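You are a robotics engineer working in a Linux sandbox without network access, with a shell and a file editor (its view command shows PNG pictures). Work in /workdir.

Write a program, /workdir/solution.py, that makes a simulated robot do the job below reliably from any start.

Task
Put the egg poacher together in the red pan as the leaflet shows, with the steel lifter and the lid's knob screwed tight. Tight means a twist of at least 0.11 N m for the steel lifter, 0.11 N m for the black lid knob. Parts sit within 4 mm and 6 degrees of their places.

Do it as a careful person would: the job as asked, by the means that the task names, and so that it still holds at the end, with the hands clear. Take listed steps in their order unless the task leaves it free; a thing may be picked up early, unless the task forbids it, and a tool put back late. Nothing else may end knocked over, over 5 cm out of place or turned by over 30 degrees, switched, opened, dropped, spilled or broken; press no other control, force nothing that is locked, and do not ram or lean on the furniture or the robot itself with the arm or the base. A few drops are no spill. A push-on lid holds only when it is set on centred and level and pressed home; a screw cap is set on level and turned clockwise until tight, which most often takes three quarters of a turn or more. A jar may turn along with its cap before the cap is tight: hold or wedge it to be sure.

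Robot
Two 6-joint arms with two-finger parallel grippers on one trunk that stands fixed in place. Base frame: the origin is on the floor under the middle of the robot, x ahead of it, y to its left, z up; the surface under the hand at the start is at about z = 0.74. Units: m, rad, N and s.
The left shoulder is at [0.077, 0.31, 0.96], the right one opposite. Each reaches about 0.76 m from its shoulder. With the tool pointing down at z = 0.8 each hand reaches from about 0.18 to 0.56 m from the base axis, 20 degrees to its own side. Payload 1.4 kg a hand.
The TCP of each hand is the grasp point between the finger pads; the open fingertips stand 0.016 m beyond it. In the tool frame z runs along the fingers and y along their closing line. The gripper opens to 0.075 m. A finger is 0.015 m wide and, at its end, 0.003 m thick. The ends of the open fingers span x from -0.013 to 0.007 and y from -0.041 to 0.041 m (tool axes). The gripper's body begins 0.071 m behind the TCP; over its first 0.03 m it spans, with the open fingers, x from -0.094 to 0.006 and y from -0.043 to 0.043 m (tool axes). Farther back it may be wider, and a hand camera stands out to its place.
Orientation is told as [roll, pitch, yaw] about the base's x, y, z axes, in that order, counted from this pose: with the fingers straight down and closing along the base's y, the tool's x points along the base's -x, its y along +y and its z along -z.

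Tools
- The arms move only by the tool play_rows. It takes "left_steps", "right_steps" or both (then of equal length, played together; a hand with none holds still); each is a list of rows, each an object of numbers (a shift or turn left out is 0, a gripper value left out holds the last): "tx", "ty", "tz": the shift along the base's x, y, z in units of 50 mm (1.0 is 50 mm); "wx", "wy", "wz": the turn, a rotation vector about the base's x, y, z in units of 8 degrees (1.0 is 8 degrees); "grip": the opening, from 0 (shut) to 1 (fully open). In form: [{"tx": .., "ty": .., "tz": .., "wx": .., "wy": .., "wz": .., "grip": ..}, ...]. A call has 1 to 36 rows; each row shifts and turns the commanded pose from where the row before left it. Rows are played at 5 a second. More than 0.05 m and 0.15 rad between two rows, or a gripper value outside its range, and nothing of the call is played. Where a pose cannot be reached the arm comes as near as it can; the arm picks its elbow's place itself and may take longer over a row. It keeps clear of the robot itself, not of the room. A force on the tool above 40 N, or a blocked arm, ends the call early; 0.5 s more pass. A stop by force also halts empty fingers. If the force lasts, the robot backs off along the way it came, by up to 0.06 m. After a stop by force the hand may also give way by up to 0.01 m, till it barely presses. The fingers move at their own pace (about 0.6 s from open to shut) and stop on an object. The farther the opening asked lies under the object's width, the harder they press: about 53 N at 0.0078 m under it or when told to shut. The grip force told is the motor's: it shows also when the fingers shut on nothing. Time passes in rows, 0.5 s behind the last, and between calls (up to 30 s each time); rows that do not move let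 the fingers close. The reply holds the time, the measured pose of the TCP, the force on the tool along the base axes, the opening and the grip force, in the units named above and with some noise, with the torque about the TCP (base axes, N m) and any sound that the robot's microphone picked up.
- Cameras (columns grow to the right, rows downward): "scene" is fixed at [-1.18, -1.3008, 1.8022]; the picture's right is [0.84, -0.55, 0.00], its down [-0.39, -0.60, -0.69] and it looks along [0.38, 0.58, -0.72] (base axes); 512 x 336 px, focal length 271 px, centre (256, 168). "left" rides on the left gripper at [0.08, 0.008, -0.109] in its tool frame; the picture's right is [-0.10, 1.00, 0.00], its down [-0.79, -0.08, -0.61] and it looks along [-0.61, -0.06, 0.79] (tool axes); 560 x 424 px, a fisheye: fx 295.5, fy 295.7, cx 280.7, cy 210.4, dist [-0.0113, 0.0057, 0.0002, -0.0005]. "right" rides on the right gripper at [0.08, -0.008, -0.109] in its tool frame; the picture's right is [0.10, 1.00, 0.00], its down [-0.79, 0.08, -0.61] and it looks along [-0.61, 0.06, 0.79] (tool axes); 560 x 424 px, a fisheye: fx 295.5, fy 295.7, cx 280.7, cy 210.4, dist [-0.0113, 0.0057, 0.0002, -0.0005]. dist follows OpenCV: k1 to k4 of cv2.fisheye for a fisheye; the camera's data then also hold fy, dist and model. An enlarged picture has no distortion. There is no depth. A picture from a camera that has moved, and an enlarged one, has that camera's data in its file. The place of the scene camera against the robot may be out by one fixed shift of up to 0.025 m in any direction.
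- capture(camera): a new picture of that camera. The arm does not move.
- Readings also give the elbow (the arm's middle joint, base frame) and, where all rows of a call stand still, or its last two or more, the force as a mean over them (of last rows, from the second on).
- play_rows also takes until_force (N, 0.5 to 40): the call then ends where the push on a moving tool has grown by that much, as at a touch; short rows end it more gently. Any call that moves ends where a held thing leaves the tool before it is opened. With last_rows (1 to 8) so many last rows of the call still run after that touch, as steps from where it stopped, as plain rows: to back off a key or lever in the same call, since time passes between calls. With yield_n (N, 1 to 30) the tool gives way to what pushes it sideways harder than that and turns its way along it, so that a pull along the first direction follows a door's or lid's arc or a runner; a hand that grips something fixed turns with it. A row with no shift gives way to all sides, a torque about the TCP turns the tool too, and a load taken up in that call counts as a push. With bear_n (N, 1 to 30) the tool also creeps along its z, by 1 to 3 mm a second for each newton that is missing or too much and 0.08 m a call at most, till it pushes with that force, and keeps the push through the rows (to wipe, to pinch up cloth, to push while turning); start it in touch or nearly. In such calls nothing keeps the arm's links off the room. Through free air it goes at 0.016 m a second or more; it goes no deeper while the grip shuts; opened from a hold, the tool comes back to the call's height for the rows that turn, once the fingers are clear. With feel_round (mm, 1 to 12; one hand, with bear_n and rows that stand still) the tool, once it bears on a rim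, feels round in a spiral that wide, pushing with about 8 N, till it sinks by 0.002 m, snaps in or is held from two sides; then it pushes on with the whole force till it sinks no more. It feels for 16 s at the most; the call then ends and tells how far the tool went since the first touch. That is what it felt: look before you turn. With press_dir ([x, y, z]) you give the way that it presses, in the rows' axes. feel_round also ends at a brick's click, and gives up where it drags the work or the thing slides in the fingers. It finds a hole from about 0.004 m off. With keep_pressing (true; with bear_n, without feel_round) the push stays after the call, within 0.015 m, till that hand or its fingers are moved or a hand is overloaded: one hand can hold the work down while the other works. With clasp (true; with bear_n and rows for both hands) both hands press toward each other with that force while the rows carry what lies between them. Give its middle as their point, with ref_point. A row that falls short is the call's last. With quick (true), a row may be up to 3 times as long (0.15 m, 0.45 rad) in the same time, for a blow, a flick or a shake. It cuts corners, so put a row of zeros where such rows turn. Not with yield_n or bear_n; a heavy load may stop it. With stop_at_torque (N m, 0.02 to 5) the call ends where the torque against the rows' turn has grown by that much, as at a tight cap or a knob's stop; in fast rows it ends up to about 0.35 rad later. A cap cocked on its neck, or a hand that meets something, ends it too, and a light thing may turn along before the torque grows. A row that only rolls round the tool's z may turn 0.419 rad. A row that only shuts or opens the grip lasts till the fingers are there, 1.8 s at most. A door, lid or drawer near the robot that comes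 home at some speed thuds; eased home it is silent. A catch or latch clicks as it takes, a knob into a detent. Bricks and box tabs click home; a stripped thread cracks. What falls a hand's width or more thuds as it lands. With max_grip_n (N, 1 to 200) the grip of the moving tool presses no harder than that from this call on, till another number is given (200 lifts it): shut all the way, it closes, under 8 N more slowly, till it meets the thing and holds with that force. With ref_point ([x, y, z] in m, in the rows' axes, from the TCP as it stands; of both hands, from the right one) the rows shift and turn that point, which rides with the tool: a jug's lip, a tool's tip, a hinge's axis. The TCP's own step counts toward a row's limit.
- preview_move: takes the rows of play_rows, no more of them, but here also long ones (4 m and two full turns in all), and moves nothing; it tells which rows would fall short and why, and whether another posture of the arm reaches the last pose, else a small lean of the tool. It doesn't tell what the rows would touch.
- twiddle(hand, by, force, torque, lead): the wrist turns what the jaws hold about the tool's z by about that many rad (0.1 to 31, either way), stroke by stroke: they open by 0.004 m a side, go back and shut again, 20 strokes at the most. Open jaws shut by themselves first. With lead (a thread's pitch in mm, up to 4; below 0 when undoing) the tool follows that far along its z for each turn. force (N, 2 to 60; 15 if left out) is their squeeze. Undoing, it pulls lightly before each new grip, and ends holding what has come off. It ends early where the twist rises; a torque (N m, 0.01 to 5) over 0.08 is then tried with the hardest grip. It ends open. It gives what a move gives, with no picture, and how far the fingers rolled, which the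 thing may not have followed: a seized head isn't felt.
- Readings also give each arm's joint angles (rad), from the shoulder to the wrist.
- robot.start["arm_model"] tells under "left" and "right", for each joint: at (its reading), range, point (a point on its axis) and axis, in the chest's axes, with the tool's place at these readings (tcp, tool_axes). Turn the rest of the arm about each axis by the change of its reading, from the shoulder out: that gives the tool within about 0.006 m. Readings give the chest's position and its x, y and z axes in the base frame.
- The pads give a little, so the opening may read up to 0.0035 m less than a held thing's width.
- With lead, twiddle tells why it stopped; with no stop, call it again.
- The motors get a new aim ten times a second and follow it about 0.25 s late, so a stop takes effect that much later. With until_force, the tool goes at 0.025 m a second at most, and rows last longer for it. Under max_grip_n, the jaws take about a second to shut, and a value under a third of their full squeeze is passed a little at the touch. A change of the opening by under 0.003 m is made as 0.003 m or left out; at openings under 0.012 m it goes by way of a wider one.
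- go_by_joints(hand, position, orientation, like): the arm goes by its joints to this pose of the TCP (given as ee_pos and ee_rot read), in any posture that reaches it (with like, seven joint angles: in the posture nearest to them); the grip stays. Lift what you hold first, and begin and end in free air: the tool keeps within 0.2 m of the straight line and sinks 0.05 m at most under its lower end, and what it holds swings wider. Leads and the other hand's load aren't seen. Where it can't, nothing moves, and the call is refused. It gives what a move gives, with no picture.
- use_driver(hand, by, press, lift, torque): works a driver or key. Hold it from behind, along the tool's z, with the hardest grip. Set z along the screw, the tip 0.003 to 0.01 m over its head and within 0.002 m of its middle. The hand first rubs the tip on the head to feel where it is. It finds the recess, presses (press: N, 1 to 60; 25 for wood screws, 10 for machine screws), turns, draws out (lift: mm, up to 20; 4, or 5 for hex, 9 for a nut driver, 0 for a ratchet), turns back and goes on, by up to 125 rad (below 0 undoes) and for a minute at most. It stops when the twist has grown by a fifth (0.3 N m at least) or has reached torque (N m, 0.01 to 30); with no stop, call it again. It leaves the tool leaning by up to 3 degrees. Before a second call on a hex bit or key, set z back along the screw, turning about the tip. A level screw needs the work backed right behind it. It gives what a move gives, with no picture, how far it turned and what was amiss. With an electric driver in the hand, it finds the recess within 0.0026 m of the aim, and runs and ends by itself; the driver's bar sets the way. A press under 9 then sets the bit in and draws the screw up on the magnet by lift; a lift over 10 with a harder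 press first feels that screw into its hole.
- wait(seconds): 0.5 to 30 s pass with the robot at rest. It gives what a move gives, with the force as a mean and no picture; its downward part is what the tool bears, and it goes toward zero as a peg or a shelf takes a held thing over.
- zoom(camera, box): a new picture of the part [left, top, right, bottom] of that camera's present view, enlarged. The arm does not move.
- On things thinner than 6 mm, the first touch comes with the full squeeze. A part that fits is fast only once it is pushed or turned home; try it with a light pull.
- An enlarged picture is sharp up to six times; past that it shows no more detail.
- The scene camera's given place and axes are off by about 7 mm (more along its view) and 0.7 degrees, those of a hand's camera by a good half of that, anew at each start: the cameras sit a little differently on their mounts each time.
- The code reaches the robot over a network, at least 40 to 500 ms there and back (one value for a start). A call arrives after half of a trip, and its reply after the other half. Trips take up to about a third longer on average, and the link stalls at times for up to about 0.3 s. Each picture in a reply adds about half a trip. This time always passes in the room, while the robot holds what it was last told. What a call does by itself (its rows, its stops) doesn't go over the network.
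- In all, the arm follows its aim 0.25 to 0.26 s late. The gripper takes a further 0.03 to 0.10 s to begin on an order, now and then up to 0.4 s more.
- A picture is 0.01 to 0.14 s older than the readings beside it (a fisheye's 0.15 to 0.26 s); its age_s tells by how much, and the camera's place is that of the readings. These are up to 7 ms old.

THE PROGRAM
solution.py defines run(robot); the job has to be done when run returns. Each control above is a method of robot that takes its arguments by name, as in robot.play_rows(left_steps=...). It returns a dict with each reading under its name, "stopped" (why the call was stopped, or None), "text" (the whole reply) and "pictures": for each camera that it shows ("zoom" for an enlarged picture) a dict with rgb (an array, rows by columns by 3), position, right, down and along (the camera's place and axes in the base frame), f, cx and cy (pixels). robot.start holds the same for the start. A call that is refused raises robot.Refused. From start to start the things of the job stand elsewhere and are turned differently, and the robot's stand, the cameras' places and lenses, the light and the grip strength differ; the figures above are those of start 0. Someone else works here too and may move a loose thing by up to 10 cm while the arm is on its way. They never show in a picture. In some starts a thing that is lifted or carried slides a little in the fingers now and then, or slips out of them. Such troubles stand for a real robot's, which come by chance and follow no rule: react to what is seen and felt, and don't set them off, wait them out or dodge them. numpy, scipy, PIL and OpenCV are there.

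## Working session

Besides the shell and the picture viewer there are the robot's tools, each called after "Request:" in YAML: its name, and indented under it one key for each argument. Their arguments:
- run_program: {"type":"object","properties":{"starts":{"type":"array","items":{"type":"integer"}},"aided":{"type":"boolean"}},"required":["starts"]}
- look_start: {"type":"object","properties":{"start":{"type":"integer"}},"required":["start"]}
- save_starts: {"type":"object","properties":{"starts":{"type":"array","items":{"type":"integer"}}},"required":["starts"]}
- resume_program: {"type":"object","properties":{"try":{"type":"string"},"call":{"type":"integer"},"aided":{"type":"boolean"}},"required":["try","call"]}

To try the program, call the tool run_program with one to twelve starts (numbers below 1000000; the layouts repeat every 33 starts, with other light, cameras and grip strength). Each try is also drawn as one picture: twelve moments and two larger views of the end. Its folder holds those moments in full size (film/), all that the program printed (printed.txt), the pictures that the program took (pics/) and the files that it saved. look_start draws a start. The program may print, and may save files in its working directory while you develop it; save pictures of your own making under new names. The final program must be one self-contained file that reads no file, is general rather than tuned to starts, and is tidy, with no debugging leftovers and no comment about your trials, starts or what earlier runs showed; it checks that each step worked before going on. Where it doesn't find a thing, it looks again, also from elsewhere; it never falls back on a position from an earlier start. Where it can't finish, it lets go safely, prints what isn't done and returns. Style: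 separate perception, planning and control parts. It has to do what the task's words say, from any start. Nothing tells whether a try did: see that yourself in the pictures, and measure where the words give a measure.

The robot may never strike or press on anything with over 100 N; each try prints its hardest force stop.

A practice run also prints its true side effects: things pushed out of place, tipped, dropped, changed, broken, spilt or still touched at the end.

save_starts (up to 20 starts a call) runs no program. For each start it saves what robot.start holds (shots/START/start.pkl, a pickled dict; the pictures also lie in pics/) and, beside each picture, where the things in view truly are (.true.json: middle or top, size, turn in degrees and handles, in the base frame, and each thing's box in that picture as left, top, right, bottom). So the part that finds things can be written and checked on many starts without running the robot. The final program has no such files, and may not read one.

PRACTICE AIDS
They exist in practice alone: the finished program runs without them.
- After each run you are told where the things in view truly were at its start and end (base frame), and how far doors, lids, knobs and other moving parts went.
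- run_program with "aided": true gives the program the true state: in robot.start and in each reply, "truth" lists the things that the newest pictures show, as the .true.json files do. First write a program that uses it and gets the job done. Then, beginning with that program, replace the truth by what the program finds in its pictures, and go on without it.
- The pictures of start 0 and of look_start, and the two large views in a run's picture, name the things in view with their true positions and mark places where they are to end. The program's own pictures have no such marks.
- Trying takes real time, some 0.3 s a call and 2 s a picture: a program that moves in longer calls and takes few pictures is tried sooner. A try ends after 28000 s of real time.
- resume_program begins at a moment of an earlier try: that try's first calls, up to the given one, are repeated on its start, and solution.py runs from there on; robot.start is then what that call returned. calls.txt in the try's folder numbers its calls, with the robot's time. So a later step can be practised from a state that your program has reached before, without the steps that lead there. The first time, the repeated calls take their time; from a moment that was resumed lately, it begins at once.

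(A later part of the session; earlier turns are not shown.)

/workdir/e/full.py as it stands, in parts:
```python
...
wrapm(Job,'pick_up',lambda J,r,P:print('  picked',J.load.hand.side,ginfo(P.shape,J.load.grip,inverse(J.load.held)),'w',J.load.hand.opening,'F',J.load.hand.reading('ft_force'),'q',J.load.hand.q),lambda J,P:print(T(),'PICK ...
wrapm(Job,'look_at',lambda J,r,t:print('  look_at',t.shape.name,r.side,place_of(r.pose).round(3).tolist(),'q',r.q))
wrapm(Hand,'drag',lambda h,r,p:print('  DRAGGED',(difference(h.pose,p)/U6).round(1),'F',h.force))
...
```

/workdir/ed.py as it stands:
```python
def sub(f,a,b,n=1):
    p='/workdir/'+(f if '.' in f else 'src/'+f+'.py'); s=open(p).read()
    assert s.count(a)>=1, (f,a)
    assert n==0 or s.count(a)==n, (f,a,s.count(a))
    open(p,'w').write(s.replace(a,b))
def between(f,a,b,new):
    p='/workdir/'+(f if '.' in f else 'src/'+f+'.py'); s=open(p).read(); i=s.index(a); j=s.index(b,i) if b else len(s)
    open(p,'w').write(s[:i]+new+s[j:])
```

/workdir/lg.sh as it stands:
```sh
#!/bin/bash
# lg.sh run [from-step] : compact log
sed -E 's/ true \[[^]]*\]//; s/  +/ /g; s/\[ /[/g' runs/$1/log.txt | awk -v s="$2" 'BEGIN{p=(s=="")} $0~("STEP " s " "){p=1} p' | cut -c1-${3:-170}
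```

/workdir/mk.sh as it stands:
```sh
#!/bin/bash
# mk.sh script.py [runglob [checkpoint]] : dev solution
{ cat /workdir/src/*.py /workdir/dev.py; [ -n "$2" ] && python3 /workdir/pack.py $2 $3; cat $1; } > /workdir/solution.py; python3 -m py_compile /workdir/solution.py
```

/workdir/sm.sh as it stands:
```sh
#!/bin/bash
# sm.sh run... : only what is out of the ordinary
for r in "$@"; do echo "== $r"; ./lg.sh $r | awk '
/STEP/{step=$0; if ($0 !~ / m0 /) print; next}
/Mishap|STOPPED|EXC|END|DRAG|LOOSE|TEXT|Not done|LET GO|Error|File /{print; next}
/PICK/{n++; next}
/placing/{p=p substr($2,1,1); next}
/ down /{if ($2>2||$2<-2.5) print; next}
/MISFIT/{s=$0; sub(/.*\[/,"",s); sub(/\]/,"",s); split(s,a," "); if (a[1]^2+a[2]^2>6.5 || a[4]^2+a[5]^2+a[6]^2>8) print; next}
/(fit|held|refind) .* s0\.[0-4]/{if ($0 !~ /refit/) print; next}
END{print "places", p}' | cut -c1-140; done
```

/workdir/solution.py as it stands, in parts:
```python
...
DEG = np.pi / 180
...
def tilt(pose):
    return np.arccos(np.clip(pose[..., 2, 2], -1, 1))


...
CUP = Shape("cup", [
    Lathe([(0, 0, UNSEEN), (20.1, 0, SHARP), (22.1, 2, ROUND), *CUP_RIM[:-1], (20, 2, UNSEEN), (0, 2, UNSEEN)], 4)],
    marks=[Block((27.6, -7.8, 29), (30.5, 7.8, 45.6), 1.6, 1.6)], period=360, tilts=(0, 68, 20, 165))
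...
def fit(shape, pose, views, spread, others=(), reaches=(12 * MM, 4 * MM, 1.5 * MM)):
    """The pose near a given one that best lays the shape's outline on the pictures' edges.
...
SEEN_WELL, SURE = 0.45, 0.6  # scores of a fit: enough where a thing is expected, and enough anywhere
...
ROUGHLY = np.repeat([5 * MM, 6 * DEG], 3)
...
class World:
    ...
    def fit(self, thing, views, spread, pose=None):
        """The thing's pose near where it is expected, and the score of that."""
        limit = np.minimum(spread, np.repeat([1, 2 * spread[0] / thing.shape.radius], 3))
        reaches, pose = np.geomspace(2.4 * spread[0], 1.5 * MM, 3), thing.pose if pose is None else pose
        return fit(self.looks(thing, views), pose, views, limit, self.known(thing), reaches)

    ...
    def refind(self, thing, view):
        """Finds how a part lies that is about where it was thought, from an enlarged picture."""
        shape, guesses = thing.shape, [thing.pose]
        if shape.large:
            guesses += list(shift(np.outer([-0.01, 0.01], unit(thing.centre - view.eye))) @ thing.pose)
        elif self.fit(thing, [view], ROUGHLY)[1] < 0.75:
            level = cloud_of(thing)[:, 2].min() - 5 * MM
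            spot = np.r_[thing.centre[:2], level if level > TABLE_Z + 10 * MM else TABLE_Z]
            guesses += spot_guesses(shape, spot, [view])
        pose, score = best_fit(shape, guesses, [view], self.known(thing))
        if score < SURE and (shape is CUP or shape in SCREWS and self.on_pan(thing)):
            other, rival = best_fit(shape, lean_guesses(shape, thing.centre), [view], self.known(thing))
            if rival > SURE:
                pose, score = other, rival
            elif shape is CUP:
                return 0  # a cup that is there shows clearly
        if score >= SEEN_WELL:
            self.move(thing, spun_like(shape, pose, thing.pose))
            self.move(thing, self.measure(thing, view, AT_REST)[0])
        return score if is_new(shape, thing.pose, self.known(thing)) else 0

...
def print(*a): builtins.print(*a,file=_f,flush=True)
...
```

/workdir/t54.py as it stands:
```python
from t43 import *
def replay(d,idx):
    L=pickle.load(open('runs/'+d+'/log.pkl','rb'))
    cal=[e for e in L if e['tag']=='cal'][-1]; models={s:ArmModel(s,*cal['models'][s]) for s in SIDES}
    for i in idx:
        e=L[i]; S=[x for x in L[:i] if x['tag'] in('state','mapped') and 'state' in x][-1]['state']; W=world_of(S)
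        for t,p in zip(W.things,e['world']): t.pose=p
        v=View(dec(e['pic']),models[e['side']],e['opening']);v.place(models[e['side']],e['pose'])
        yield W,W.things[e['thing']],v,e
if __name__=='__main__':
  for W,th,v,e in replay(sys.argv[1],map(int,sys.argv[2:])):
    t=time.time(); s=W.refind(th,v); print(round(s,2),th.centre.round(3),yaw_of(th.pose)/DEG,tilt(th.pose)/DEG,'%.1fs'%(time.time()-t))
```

Request:
run_program:
  starts: [106,108,109,110,111,112,113,114]

```text
start 106: the program ran to its end; ended at 213 s after 121 calls; force stops 0; side effects: none; picture: runs/041_start106/film.png
truly, at the start (base frame, m): red poacher pan middle [0.534, 0.14, 0.774], turned -90.0 degrees; cup plate middle [0.521, 0.503, 0.767], turned -96.0 degrees; poaching cup middle [0.347, 0.13, 0.763], turned -108.0 degrees; poaching cup middle [0.528, 0.311, 0.773], turned -77.0 degrees; poaching cup middle [0.319, -0.039, 0.768], turned 77.0 degrees; poaching cup middle [0.316, -0.211, 0.767], turned 165.0 degrees; glass lid middle [0.535, -0.201, 0.773], turned -90.0 degrees; steel lifter middle [0.315, 0.347, 0.762], turned 156.0 degrees; black lid knob middle [0.358, 0.041, 0.757], turned 176.0 degrees; cream draining board middle [0.489, -0.155, 0.745], turned -90.0 degrees; grey draining board middle [0.468, 0.461, 0.749], turned -96.0 degrees
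truly, at the end (base frame, m): red poacher pan middle [0.534, 0.14, 0.774], turned -90.0 degrees; cup plate middle [0.533, 0.14, 0.788], turned -90.0 degrees; poaching cup middle [0.347, 0.13, 0.763], turned -108.0 degrees; poaching cup middle [0.528, 0.311, 0.773], turned -77.0 degrees; poaching cup middle [0.319, -0.039, 0.768], turned 77.0 degrees; poaching cup middle [0.316, -0.211, 0.767], turned 165.0 degrees; glass lid middle [0.535, -0.201, 0.773], turned -90.0 degrees; steel lifter middle [0.316, 0.349, 0.762], turned 75.0 degrees; black lid knob middle [0.358, 0.041, 0.757], turned 176.0 degrees; grey draining board middle [0.468, 0.461, 0.749], turned -96.0 degrees; cream draining board middle [0.489, -0.155, 0.745], turned -90.0 degrees

start 108: the program ran to its end; ended at 244 s after 147 calls; force stops 0; side effects: none; picture: runs/041_start108/film.png
truly, at the start (base frame, m): red poacher pan middle [0.434, 0.04, 0.774], turned -90.0 degrees; cup plate middle [0.43, 0.394, 0.767], turned -89.0 degrees; poaching cup middle [0.24, -0.035, 0.763], turned -25.0 degrees; poaching cup middle [0.22, 0.277, 0.769], turned 149.0 degrees; poaching cup middle [0.21, -0.14, 0.763], turned -99.0 degrees; poaching cup middle [0.281, -0.24, 0.773], turned 0.0 degrees; glass lid middle [0.435, -0.301, 0.773], turned -90.0 degrees; steel lifter middle [0.501, 0.178, 0.751], turned -14.0 degrees; black lid knob middle [0.46, -0.151, 0.767], turned 167.0 degrees; grey draining board middle [0.383, 0.345, 0.749], turned -89.0 degrees; cream draining board middle [0.389, -0.255, 0.745], turned -90.0 degrees
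truly, at the end (base frame, m): red poacher pan middle [0.434, 0.04, 0.774], turned -90.0 degrees; cup plate middle [0.433, 0.039, 0.788], turned -90.0 degrees; poaching cup middle [0.24, -0.035, 0.763], turned -25.0 degrees; poaching cup middle [0.22, 0.277, 0.769], turned 149.0 degrees; poaching cup middle [0.21, -0.14, 0.763], turned -99.0 degrees; poaching cup middle [0.281, -0.24, 0.773], turned 0.0 degrees; glass lid middle [0.435, -0.301, 0.773], turned -90.0 degrees; steel lifter middle [0.421, 0.224, 0.762], turned -54.0 degrees; black lid knob middle [0.46, -0.151, 0.767], turned 167.0 degrees; grey draining board middle [0.383, 0.345, 0.749], turned -89.0 degrees; cream draining board middle [0.389, -0.255, 0.745], turned -90.0 degrees; napkin middle [0.576, -0.52, 0.763], its own corners [[0.583, -0.535, 0.741], [0.639, -0.601, 0.745], [0.652, -0.529, 0.771], [0.457, -0.433, 0.743]], 23% lying open

start 109: the program ran to its end; ended at 240 s after 109 calls; force stops 0; side effects: none; picture: runs/041_start109/film.png
truly, at the start (base frame, m): red poacher pan middle [0.534, 0.14, 0.774], turned -90.0 degrees; cup plate middle [0.53, 0.484, 0.767], turned -93.0 degrees; poaching cup middle [0.41, 0.308, 0.773], turned -36.0 degrees; poaching cup middle [0.303, 0.327, 0.768], turned -168.0 degrees; poaching cup middle [0.325, 0.029, 0.763], turned -38.0 degrees; poaching cup middle [0.481, -0.017, 0.773], turned 62.0 degrees; glass lid middle [0.535, -0.183, 0.773], turned -91.0 degrees; steel lifter middle [0.514, 0.35, 0.762], turned -133.0 degrees; black lid knob middle [0.562, 0.004, 0.767], turned 173.0 degrees; cream draining board middle [0.49, -0.136, 0.745], turned -91.0 degrees; grey draining board middle [0.48, 0.439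, 0.749], turned -93.0 degrees
truly, at the end (base frame, m): red poacher pan middle [0.534, 0.14, 0.774], turned -90.0 degrees; cup plate middle [0.534, 0.139, 0.788], turned -90.0 degrees; poaching cup middle [0.41, 0.308, 0.773], turned -36.0 degrees; poaching cup middle [0.303, 0.327, 0.768], turned -168.0 degrees; poaching cup middle [0.325, 0.029, 0.763], turned -38.0 degrees; poaching cup middle [0.481, -0.017, 0.773], turned 62.0 degrees; glass lid middle [0.535, -0.183, 0.773], turned -91.0 degrees; steel lifter middle [0.512, 0.352, 0.762], turned 146.0 degrees; black lid knob middle [0.562, 0.004, 0.767], turned 173.0 degrees; grey draining board middle [0.48, 0.439, 0.749], turned -93.0 degrees; cream draining board middle [0.49, -0.136, 0.745], turned -91.0 degrees

start 110: the program ran to its end; ended at 854 s after 550 calls; force stops 0; side effects: none; picture: runs/041_start110/film.png
truly, at the start (base frame, m): red poacher pan middle [0.534, 0.14, 0.774], turned -90.0 degrees; cup plate middle [0.51, 0.503, 0.767], turned -90.0 degrees; poaching cup middle [0.398, 0.325, 0.773], turned 135.0 degrees; poaching cup middle [0.339, 0.191, 0.763], turned 154.0 degrees; poaching cup middle [0.317, 0.073, 0.763], turned 143.0 degrees; poaching cup middle [0.351, -0.074, 0.773], turned 104.0 degrees; glass lid middle [0.642, -0.185, 0.773], turned 3.0 degrees; steel lifter middle [0.525, 0.356, 0.762], turned -147.0 degrees; black lid knob middle [0.454, -0.212, 0.767], turned -172.0 degrees; cream draining board middle [0.494, -0.157, 0.745], turned -90.0 degrees; grey draining board middle [0.462, 0.455, 0.749], turned -90.0 degrees
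truly, at the end (base frame, m): red poacher pan middle [0.535, 0.14, 0.774], turned -90.0 degrees; cup plate middle [0.535, 0.14, 0.788], turned -90.0 degrees; poaching cup middle [0.398, 0.325, 0.773], turned 135.0 degrees; poaching cup middle [0.5, 0.176, 0.778], turned 134.0 degrees; poaching cup middle [0.499, 0.105, 0.778], turned -135.0 degrees; poaching cup middle [0.438, -0.09, 0.773], turned -42.0 degrees; glass lid middle [0.642, -0.185, 0.773], turned 3.0 degrees; steel lifter middle [0.535, 0.14, 0.799], turned 118.0 degrees; black lid knob middle [0.454, -0.212, 0.767], turned -172.0 degrees; grey draining board middle [0.462, 0.455, 0.749], turned -90.0 degrees

start 111: the program ran to its end; ended at 1593 s after 975 calls; force stops 0; side effects: none; picture: runs/041_start111/film.png
truly, at the start (base frame, m): red poacher pan middle [0.534, 0.04, 0.774], turned -90.0 degrees; cup plate middle [0.531, 0.384, 0.767], turned -91.0 degrees; poaching cup middle [0.366, 0.222, 0.773], turned -91.0 degrees; poaching cup middle [0.339, 0.045, 0.763], turned 45.0 degrees; poaching cup middle [0.558, -0.115, 0.773], turned 111.0 degrees; poaching cup middle [0.377, -0.329, 0.773], turned 87.0 degrees; glass lid middle [0.535, -0.301, 0.773], turned -90.0 degrees; steel lifter middle [0.493, 0.218, 0.762], turned -93.0 degrees; black lid knob middle [0.317, -0.122, 0.757], turned -4.0 degrees; cream draining board middle [0.489, -0.255, 0.745], turned -90.0 degrees; grey draining board middle [0.482, 0.336, 0.749], turned -91.0 degrees
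truly, at the end (base frame, m): red poacher pan middle [0.517, 0.018, 0.774], turned -90.0 degrees; cup plate middle [0.515, 0.018, 0.788], turned -91.0 degrees; poaching cup middle [0.366, 0.222, 0.773], turned -91.0 degrees; poaching cup middle [0.48, 0.055, 0.778], turned 134.0 degrees; poaching cup middle [0.558, -0.115, 0.773], turned 111.0 degrees; poaching cup middle [0.478, -0.017, 0.778], turned -136.0 degrees; glass lid middle [0.535, -0.301, 0.773], turned -90.0 degrees; steel lifter middle [0.515, 0.018, 0.799], turned -172.0 degrees; black lid knob middle [0.317, -0.122, 0.757], turned -4.0 degrees; grey draining board middle [0.482, 0.336, 0.749], turned -91.0 degrees; cream draining board middle [0.489, -0.255, 0.745], turned -90.0 degrees

start 112: the program ran to its end; ended at 760 s after 440 calls; force stops 0; side effects: none; picture: runs/041_start112/film.png
truly, at the start (base frame, m): red poacher pan middle [0.584, 0.14, 0.774], turned -90.0 degrees; cup plate middle [0.587, 0.48, 0.767], turned -91.0 degrees; poaching cup middle [0.474, 0.328, 0.773], turned -136.0 degrees; poaching cup middle [0.363, 0.361, 0.767], turned 107.0 degrees; poaching cup middle [0.383, 0.086, 0.763], turned 92.0 degrees; poaching cup middle [0.41, -0.085, 0.773], turned -82.0 degrees; glass lid middle [0.491, -0.249, 0.773], turned 94.0 degrees; steel lifter middle [0.46, 0.5, 0.762], turned 25.0 degrees; black lid knob middle [0.58, -0.012, 0.767], turned -53.0 degrees; cream draining board middle [0.533, -0.153, 0.745], turned -89.0 degrees; grey draining board middle [0.539, 0.432, 0.749], turned -91.0 degrees
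truly, at the end (base frame, m): red poacher pan middle [0.587, 0.138, 0.774], turned -90.0 degrees; cup plate middle [0.586, 0.138, 0.788], turned -91.0 degrees; poaching cup middle [0.474, 0.328, 0.773], turned -136.0 degrees; poaching cup middle [0.363, 0.361, 0.767], turned 107.0 degrees; poaching cup middle [0.383, 0.086, 0.763], turned 92.0 degrees; poaching cup middle [0.41, -0.085, 0.773], turned -82.0 degrees; glass lid middle [0.491, -0.249, 0.773], turned 94.0 degrees; steel lifter middle [0.586, 0.138, 0.799], turned -162.0 degrees; black lid knob middle [0.58, -0.012, 0.767], turned -53.0 degrees; grey draining board middle [0.539, 0.432, 0.749], turned -91.0 degrees

start 113: the program ran to its end; ended at 845 s after 546 calls; force stops 0; side effects: none; picture: runs/041_start113/film.png
truly, at the start (base frame, m): red poacher pan middle [0.484, 0.19, 0.774], turned -90.0 degrees; cup plate middle [0.462, 0.554, 0.767], turned -82.0 degrees; poaching cup middle [0.368, 0.358, 0.773], turned -136.0 degrees; poaching cup middle [0.316, 0.469, 0.773], turned 8.0 degrees; poaching cup middle [0.359, 0.006, 0.773], turned -40.0 degrees; poaching cup middle [0.254, -0.122, 0.768], turned -55.0 degrees; glass lid middle [0.577, -0.153, 0.772], turned -2.0 degrees; steel lifter middle [0.483, 0.441, 0.762], turned 87.0 degrees; black lid knob middle [0.458, 0.067, 0.757], turned 0.0 degrees; cream draining board middle [0.422, -0.107, 0.745], turned -92.0 degrees; grey draining board middle [0.421, 0.5, 0.749], turned -82.0 degrees; leaflet middle [0.724, 0.208, 0.873], turned -90.0 degrees
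truly, at the end (base frame, m): red poacher pan middle [0.484, 0.19, 0.774], turned -90.0 degrees; cup plate middle [0.483, 0.191, 0.788], turned -90.0 degrees; poaching cup middle [0.447, 0.225, 0.778], turned 136.0 degrees; poaching cup middle [0.316, 0.469, 0.773], turned 8.0 degrees; poaching cup middle [0.359, 0.006, 0.773], turned -40.0 degrees; poaching cup middle [0.254, -0.122, 0.768], turned -55.0 degrees; glass lid middle [0.577, -0.153, 0.772], turned -2.0 degrees; steel lifter middle [0.483, 0.191, 0.799], turned 139.0 degrees; black lid knob middle [0.458, 0.067, 0.757], turned 0.0 degrees; grey draining board middle [0.421, 0.5, 0.749], turned -82.0 degrees; napkin middle [0.626, -0.37, 0.763], its own corners [[0.633, -0.385, 0.741], [0.689, -0.451, 0.745], [0.702, -0.379, 0.771], [0.507, -0.283, 0.743]], 23% lying open

start 114: the program ran to its end; ended at 201 s after 110 calls; force stops 0; side effects: none; picture: runs/041_start114/film.png
truly, at the start (base frame, m): red poacher pan middle [0.534, 0.09, 0.774], turned -90.0 degrees; cup plate middle [0.533, 0.453, 0.767], turned -93.0 degrees; poaching cup middle [0.342, 0.058, 0.763], turned -72.0 degrees; poaching cup middle [0.45, 0.297, 0.773], turned -59.0 degrees; poaching cup middle [0.499, -0.076, 0.773], turned -24.0 degrees; poaching cup middle [0.37, -0.256, 0.773], turned 171.0 degrees; glass lid middle [0.535, -0.251, 0.773], turned -90.0 degrees; steel lifter middle [0.621, 0.331, 0.762], turned -149.0 degrees; black lid knob middle [0.365, -0.109, 0.767], turned -120.0 degrees; cream draining board middle [0.489, -0.205, 0.745], turned -90.0 degrees; grey draining board middle [0.483, 0.408, 0.749], turned -93.0 degrees
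truly, at the end (base frame, m): red poacher pan middle [0.534, 0.09, 0.774], turned -90.0 degrees; cup plate middle [0.533, 0.09, 0.788], turned -90.0 degrees; poaching cup middle [0.342, 0.058, 0.763], turned -72.0 degrees; poaching cup middle [0.45, 0.297, 0.773], turned -59.0 degrees; poaching cup middle [0.499, -0.076, 0.773], turned -24.0 degrees; poaching cup middle [0.37, -0.256, 0.773], turned 171.0 degrees; glass lid middle [0.535, -0.251, 0.773], turned -90.0 degrees; steel lifter middle [0.62, 0.332, 0.762], turned 130.0 degrees; black lid knob middle [0.365, -0.109, 0.767], turned -120.0 degrees; grey draining board middle [0.483, 0.408, 0.749], turned -93.0 degrees; cream draining board middle [0.489, -0.205, 0.745], turned -90.0 degrees
```

```bash
cd /workdir; for n in 106 108 109 110 111 112 113 114; do echo == $n; grep -A14 EXC runs/041_start$n/log.txt | grep -vE '^\s+[~^]+$' | head -16 | tail -9; done
```

```text
== 106
  File "solution.py", line 2217, in put_in
    self.pick_up(planner)
  File "solution.py", line 2486, in g
    r=f(s,*a,**k)
--
EXC Traceback (most recent call last):
  File "solution.py", line 2556, in run
    try: _run(Proxy(robot))
  File "solution.py", line 2430, in run
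== 108
  File "solution.py", line 2217, in put_in
    self.pick_up(planner)
  File "solution.py", line 2486, in g
    r=f(s,*a,**k)
--
EXC Traceback (most recent call last):
  File "solution.py", line 2556, in run
    try: _run(Proxy(robot))
  File "solution.py", line 2430, in run
== 109
  File "solution.py", line 2217, in put_in
    self.pick_up(planner)
  File "solution.py", line 2486, in g
    r=f(s,*a,**k)
--
EXC Traceback (most recent call last):
  File "solution.py", line 2556, in run
    try: _run(Proxy(robot))
  File "solution.py", line 2430, in run
== 110
  File "solution.py", line 2217, in put_in
    self.pick_up(planner)
  File "solution.py", line 2486, in g
    r=f(s,*a,**k)
--
EXC Traceback (most recent call last):
  File "solution.py", line 2556, in run
    try: _run(Proxy(robot))
  File "solution.py", line 2430, in run
== 111
  File "solution.py", line 2217, in put_in
    self.pick_up(planner)
  File "solution.py", line 2486, in g
    r=f(s,*a,**k)
--
EXC Traceback (most recent call last):
  File "solution.py", line 2556, in run
    try: _run(Proxy(robot))
  File "solution.py", line 2430, in run
== 112
  File "solution.py", line 2217, in put_in
    self.pick_up(planner)
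  File "solution.py", line 2486, in g
    r=f(s,*a,**k)
--
EXC Traceback (most recent call last):
  File "solution.py", line 2556, in run
    try: _run(Proxy(robot))
  File "solution.py", line 2430, in run
== 113
  File "solution.py", line 2217, in put_in
    self.pick_up(planner)
  File "solution.py", line 2486, in g
    r=f(s,*a,**k)
--
EXC Traceback (most recent call last):
  File "solution.py", line 2556, in run
    try: _run(Proxy(robot))
  File "solution.py", line 2430, in run
== 114
  File "solution.py", line 2217, in put_in
    self.pick_up(planner)
  File "solution.py", line 2486, in g
    r=f(s,*a,**k)
--
EXC Traceback (most recent call last):
  File "solution.py", line 2556, in run
    try: _run(Proxy(robot))
  File "solution.py", line 2430, in run
```

```bash
cd /workdir && for n in 106 108 109 110 111 112 113 114; do grep -E "^[A-Za-z]*Error" runs/041_start$n/log.txt | head -1; done; ./sm.sh 041_start111 | cut -c1-160
```

```text
TypeError: <lambda>() takes 3 positional arguments but 4 were given
TypeError: <lambda>() takes 3 positional arguments but 4 were given
TypeError: <lambda>() takes 3 positional arguments but 4 were given
TypeError: <lambda>() takes 3 positional arguments but 4 were given
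TypeError: <lambda>() takes 3 positional arguments but 4 were given
TypeError: <lambda>() takes 3 positional arguments but 4 were given
TypeError: <lambda>() takes 3 positional arguments but 4 were given
TypeError: <lambda>() takes 3 positional arguments but 4 were given
== 041_start111
 down -2.8 [-0.3 0.9 -1.9 0.2 0.5 0.1] F [0.3 -0.3 0.9]
[297 399s] STOPPED stopped in row 6 (left hand): the held thing left the tool; the commanded pose is now the measured one
Mishap: stopped in row 6 (left hand): the held thing left the tool; the commanded pose is now the measured one.
[297 399s] STEP 3 set the steel lifter on its stud m1 cpu 92 mem 417
 DRAGGED [2.4 -0.5 -0.2 -0.3 -0.6 0.1] F [0.7 0.2 0.6]
 #115 fit steel lifter s0.77 LOOSE 0.48 moved [-1.9 3.8 13.4 5.5 2.2 0.3] y-179.4 t2.1 
 #117 fit steel lifter s0.36 moved [1.5 -0.2 -1.3 -0.8 0.5 -0.3] y-179.7 t2.0 
Mishap: the steel lifter isn't where it was expected.
[423 668s] STEP 5 set the steel lifter on its stud m1 cpu 177 mem 441
[502 826s] STOPPED stopped in row 17 (left hand): the held thing left the tool; the commanded pose is now the measured one
Mishap: stopped in row 17 (left hand): the held thing left the tool; the commanded pose is now the measured one.
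[502 826s] STEP 6 set the steel lifter on its stud m2 cpu 223 mem 451
 down 2.2 [1.5 -0.6 2.3 -0.5 -0. -0.1] F [-0.8 -0.8 0.5]
 #226 held cup s0.76 LOOSE 0.53 moved [-2.3 -2.6 -1.9 -3.2 3.3 -1.9] y-137.9 t3.9 
EXC Traceback (most recent call last):
 File "solution.py", line 2534, in take_step
 File "solution.py", line 2413, in take_step
 File "solution.py", line 2325, in fit_cup
 File "solution.py", line 2217, in put_in
 File "solution.py", line 2486, in g
 File "solution.py", line 2043, in pick_up
 File "solution.py", line 2487, in g
TypeError: <lambda>() takes 3 positional arguments but 4 were given
Not done: put a cup in; put a cup in; check the cups; put the lid on; set the knob on its stud; screw the knob tight.
EXC Traceback (most recent call last):
 File "solution.py", line 2556, in run
 File "solution.py", line 2430, in run
 File "solution.py", line 2420, in work
 File "solution.py", line 2534, in take_step
 File "solution.py", line 2413, in take_step
 File "solution.py", line 2325, in fit_cup
 File "solution.py", line 2217, in put_in
 File "solution.py", line 2486, in g
 File "solution.py", line 2043, in pick_up
 File "solution.py", line 2487, in g
TypeError: <lambda>() takes 3 positional arguments but 4 were given
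[975 1593s] END cpu 313 mem 464
places ggssgssggg
```

```bash
cd /workdir && export OMP_NUM_THREADS=1 OPENBLAS_NUM_THREADS=1 && sed -i "s/wrapm(Job,'look_at',lambda J,r,t:/wrapm(Job,'look_at',lambda J,r,t,*a:/" e/full.py && ./lg.sh 041_start111 3 | sed -n 1,75p | cut -c1-150
```

```text
[297 399s] STEP 3 set the steel lifter on its stud m1 cpu 92 mem 417
 search steel lifter s0.62 [0.577, 0.135, 0.755] y180 t178 9 cpu 129
 refit pan 5 0.75
 refit glass lid 5 0.71
 refit cup 5 0.67
 refit cup 5 0.69
 refit cup 5 0.72
 refit cup 5 0.73
 refit lid knob 5 0.77
 look_at steel lifter left [0.515, 0.168, 0.929] q [-0.28 0.65 1.16 0.91 0.13 0.28]
 #85 fit steel lifter s0.72 moved [0.9 -0.6 -1.5 0.3 0.3 -0. ] y180.0 t179.8 
 #86 refind steel lifter s0.72 [0.577, 0.135, 0.759] y180 t180 
 #87 fit cup plate s0.78 moved [0.5 -1.8 -0.8 -0.2 -0.2 -0.8] y0.8 t0.3 
 approached [1. -0.2 2. 0. -0. 0.1] F [-1.2 0.1 -0.5]
 DRAGGED [2.4 -0.5 -0.2 -0.3 -0.6 0.1] F [0.7 0.2 0.6]
 #88 fit cup plate s0.79 moved [0.7 1.5 0.6 -0.1 -0.1 -0.2] y0.6 t0.2 
 refit pan 5 0.73
 refit glass lid 5 0.73
 refit cup 5 0.72
 refit cup 5 0.69
 refit cup 5 0.74
 refit cup 5 0.7
 refit lid knob 5 0.8
 refit steel lifter 5 0.5
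 search steel lifter s0.71 [0.576, 0.136, 0.756] y-180 t173 9 cpu 173
 look_at steel lifter left [0.538, 0.142, 0.887] q [-0.32 0.79 1.09 0.83 0.02 -0.01]
 #111 fit steel lifter s0.76 moved [0.6 -0.2 -0.9 0. 0.2 0. ] y-179.8 t179.4 
 #112 refind steel lifter s0.76 [0.577, 0.136, 0.758] y-180 t179 
[418 653s] STEP 4 set the steel lifter on its stud m0 cpu 173 mem 441
[418 653s] PICK steel lifter [0.577, 0.136, 0.758] y-180 t179 cost 50.5
 watch pan 0.81
 #115 fit steel lifter s0.77 LOOSE 0.48 moved [-1.9 3.8 13.4 5.5 2.2 0.3] y-179.4 t2.1 
 #116 refind steel lifter s0.77 [0.577, 0.137, 0.757] y-179 t2 
 #117 fit steel lifter s0.36 moved [1.5 -0.2 -1.3 -0.8 0.5 -0.3] y-179.7 t2.0 
Mishap: the steel lifter isn't where it was expected.
[423 668s] STEP 5 set the steel lifter on its stud m1 cpu 177 mem 441
 refit pan 5 0.77
 refit glass lid 5 0.71
 refit cup 5 0.72
 refit cup 5 0.79
 refit cup 5 0.78
 refit cup 5 0.74
 refit lid knob 5 0.8
 refit steel lifter 5 0.42
 search steel lifter s0.72 [0.578, 0.135, 0.756] y26 t180 9 cpu 217
 look_at steel lifter left [0.514, 0.148, 0.866] q [-0.33 0.69 1.34 0.67 0.02 -0.01]
 #141 fit steel lifter s0.72 moved [1.1 -0.4 -1.2 0.1 0.3 -0. ] y25.6 t177.7 
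 #142 refind steel lifter s0.73 [0.577, 0.136, 0.759] y26 t178 
[471 779s] PICK steel lifter [0.577, 0.136, 0.759] y26 t178 cost 61.8
 watch pan 0.73
 #144 fit steel lifter s0.71 moved [0.1 0. -1.9 -0.3 0.1 0. ] y25.6 t179.2 
 #145 refind steel lifter s0.75 [0.576, 0.137, 0.758] y26 t179 
 #146 fit steel lifter s0.74 moved [0.5 -1.4 0.7 0.2 0.1 -0. ] y25.6 t179.4 
 approached [-0.1 0.5 -0.1 0. 0.1 0. ] F [-0.4 0. -0.7]
 #147 held steel lifter s0.70 moved [0.4 0.6 -0.3 0.7 0.2 -0. ] y25.6 t178.6 
 picked left grip1 pitch -124 w 0.0169 F [0.9 1.3 -0.7] q [-0.13 0.83 1.67 -0.14 0.75 0.67]
 placing stop [0.358, 0.435, 0.762] tilt 90 q [0.03 0.53 2.43 -0.06 -0.54 1.91]
[502 826s] STOPPED stopped in row 17 (left hand): the held thing left the tool; the commanded pose is now the measured one
Mishap: stopped in row 17 (left hand): the held thing left the tool; the commanded pose is now the measured one.
[502 826s] STEP 6 set the steel lifter on its stud m2 cpu 223 mem 451
 search steel lifter s0.63 [0.472, 0.403, 0.762] y-88 t79 9 cpu 256
 refit pan 5 0.75
 refit glass lid 5 0.68
 refit cup 5 0.7
 refit cup 5 0.7
 refit cup 5 0.74
 refit cup 5 0.75
 refit lid knob 5 0.74
 look_at steel lifter left [0.469, 0.397, 0.842] q [0.21 0.82 1.21 1.03 0.05 0.26]
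 #171 fit steel lifter s0.72 moved [0.4 0. -1. 0.3 0. 0.2] y-88.3 t81.0 
 #172 refind steel lifter s0.73 [0.474, 0.404, 0.763] y-88 t81 
[550 934s] PICK steel lifter [0.474, 0.404, 0.763] y-88 t81 cost 22.7
 #174 fit steel lifter s0.70 moved [-0. 0.5 -0.5 0.2 0. 0.1] y-88.4 t81.5 
 #175 refind steel lifter s0.71 [0.473, 0.404, 0.764] y-88 t81 
 #176 fit steel lifter s0.66 moved [-0.3 1.8 -1.4 -0.6 -0. 0.2] y-88.0 t80.9 
```

```bash
cd /workdir && export OMP_NUM_THREADS=1 OPENBLAS_NUM_THREADS=1 && python3 sh.py 041_start111 '^(112|115|116|117|144|146)$' 3 2>&1 | tail -3; cat sh.py
```

```text
    return _nx.concatenate(arrs, 0, dtype=dtype, casting=casting)
           ~~~~~~~~~~~~~~~^^^^^^^^^^^^^^^^^^^^^^^^^^^^^^^^^^^^^^^
ValueError: need at least one array to concatenate
from lib import *
import re
d=sorted(glob.glob('runs/*'))[-1] if sys.argv[1]=='-' else glob.glob('runs/%s*'%sys.argv[1])[0]
L=pickle.load(open(d+'/log.pkl','rb'))
cal=[e for e in L if e['tag']=='cal'][0]
models={s:ArmModel(s,*cal['models'][s]) for s in SIDES}
SH={s.name:s for s in (PAN,PLATE,LIFTER,CUP,LID,KNOB,BOARD)}
def view(i):
    e=L[i];v=View(dec(e['pic']),models[e['side']],e['opening']);v.place(models[e['side']],e['pose']);return v
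if __name__=='__main__':
    a=sys.argv[2]
    if re.fullmatch(r'[\d,:]+',a): idx=[i for t in a.split(',') for i in (range(*map(int,t.split(':'))) if ':' in t else [int(t)]) if i<len(L) and 'pic' in L[i]]
    else: idx=[i for i,e in enumerate(L) if 'pic' in e and re.fullmatch(a,e['tag'])]
    n=len(idx);cols=int(sys.argv[3]) if len(sys.argv)>3 else (3 if n<=6 else 4 if n<=12 else 6); size=min(560,1600//cols)
    sheet([label(draw(view(i),[(SH[k],p) for k,p in L[i].get('items',[])],size),'%d %s'%(i,L[i]['tag'])) for i in idx],cols); print(idx)
```

```bash
cd /workdir && export OMP_NUM_THREADS=1 OPENBLAS_NUM_THREADS=1 && python3 sh.py 041_start111 112,115,116,117,144,146 3 2>&1 | tail -3
```

```text
[112, 115, 116, 117, 144, 146]
```

View /workdir/v/a.png

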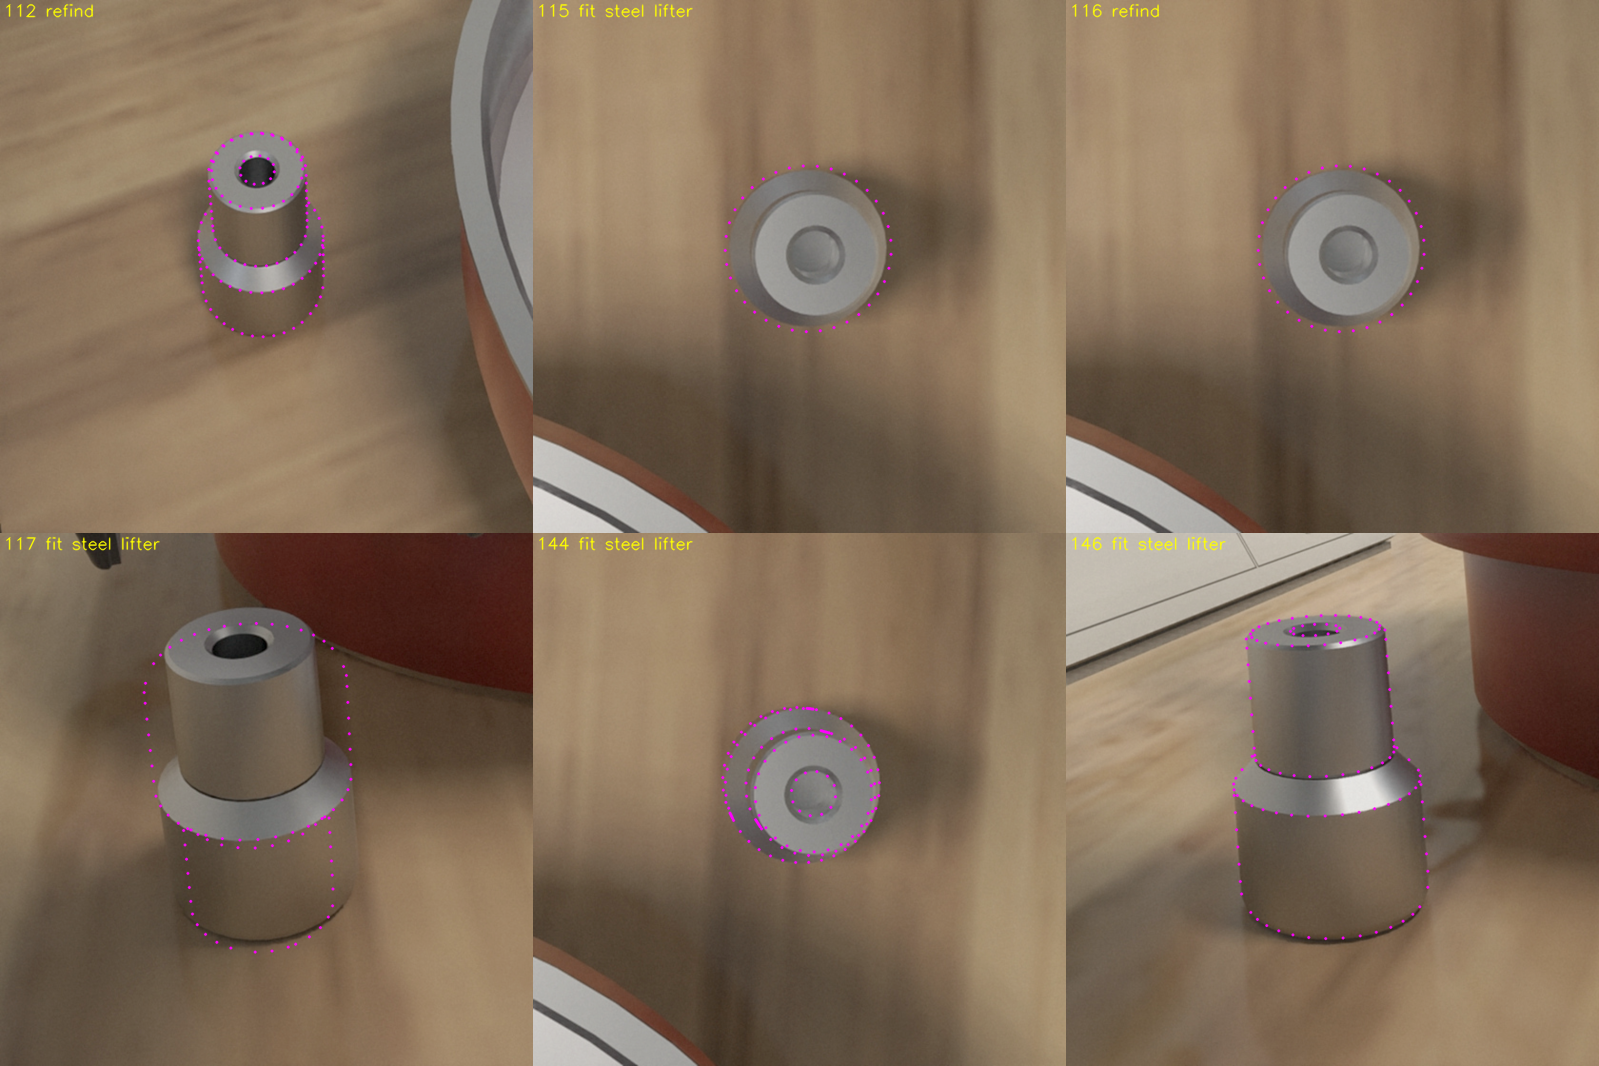

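```bash
cd /workdir && export OMP_NUM_THREADS=1 OPENBLAS_NUM_THREADS=1 && cat > /tmp/e4.py <<'EOF'
from ed import *
sub('e_world','''ROUGHLY)[1] < 0.75:''','''ROUGHLY)[1] < SURE + (0.15 if shape is CUP else 0.06):''')
EOF
PYTHONPATH=. python3 /tmp/e4.py; cat > t78.py <<'EOF'
from t54 import *
(W0,th0,v0,e0),=replay('041_start111',[112])
for W,th,v,e in replay('041_start111',[115]):
    th.pose=e0['items'][0][1]; print(W.fit(th,[v],ROUGHLY)[1]); s=W.refind(th,v); print(s,th.centre,tilt(th.pose)/DEG)
EOF
python3 t78.py; python3 t71.py src; grep -n "wrapm" e/full.py | cut -c1-110; ./mk.sh e/full.py && python3 -c "import runpy; runpy.run_path('solution.py')"
```

```text
0.73481834
0.7568669 [0.58 0.14 0.76] 178.7583603329153
src 151 156 1.0s [('035_start44', 47), ('035_start44', 47), ('036_start26', 23), ('036_start26', 23), ('036_start46', 40)]
28:def wrapm(cls,name,after=None,before=None):
40:wrapm(World,'measure',_measure)
45:wrapm(World,'fit',_fit)
49:wrapm(World,'refind',_refind)
50:wrapm(World,'doubted',lambda W,r,v,*b:keep(v,'wide',[(t.shape.name,t.pose) for t in W.known() if t.shape is
51:wrapm(World,'search',lambda W,r,t,*a:print('  search',t.shape.name,'s%.2f'%r,brief(t),len(t.candidates),'cp
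56:wrapm(World,'map_all',before=_views); wrapm(World,'update',before=_views)
58:wrapm(Planner,'placing',lambda P,r,side,grip,held,*a:print('  placing','goal' if r[0] in P.goals else 'stop
59:wrapm(Job,'pick_up',lambda J,r,P:print('  picked',J.load.hand.side,ginfo(P.shape,J.load.grip,inverse(J.load
60:wrapm(Job,'look_at',lambda J,r,t,*a:print('  look_at',t.shape.name,r.side,place_of(r.pose).round(3).tolist(
61:wrapm(Hand,'drag',lambda h,r,p:print('  DRAGGED',(difference(h.pose,p)/U6).round(1),'F',h.force))
62:wrapm(Job,'let_go',before=lambda J:print('  LET GO'))
63:wrapm(Hand,'approach',lambda h,r,poses,**k:print('    approached',(difference(h.pose,poses[-1])/U6).round(1
64:wrapm(Hand,'touch_down',lambda h,r,p:print('    down %.1f'%(r/MM),(difference(h.pose,p)/U6).round(1),'F',h.
65:wrapm(Job,'misfit',lambda J,r,h,t,p:print('  MISFIT',t.shape.name,(r/U6).round(1)))
68:wrapm(Hand,'follow',_follow)
```

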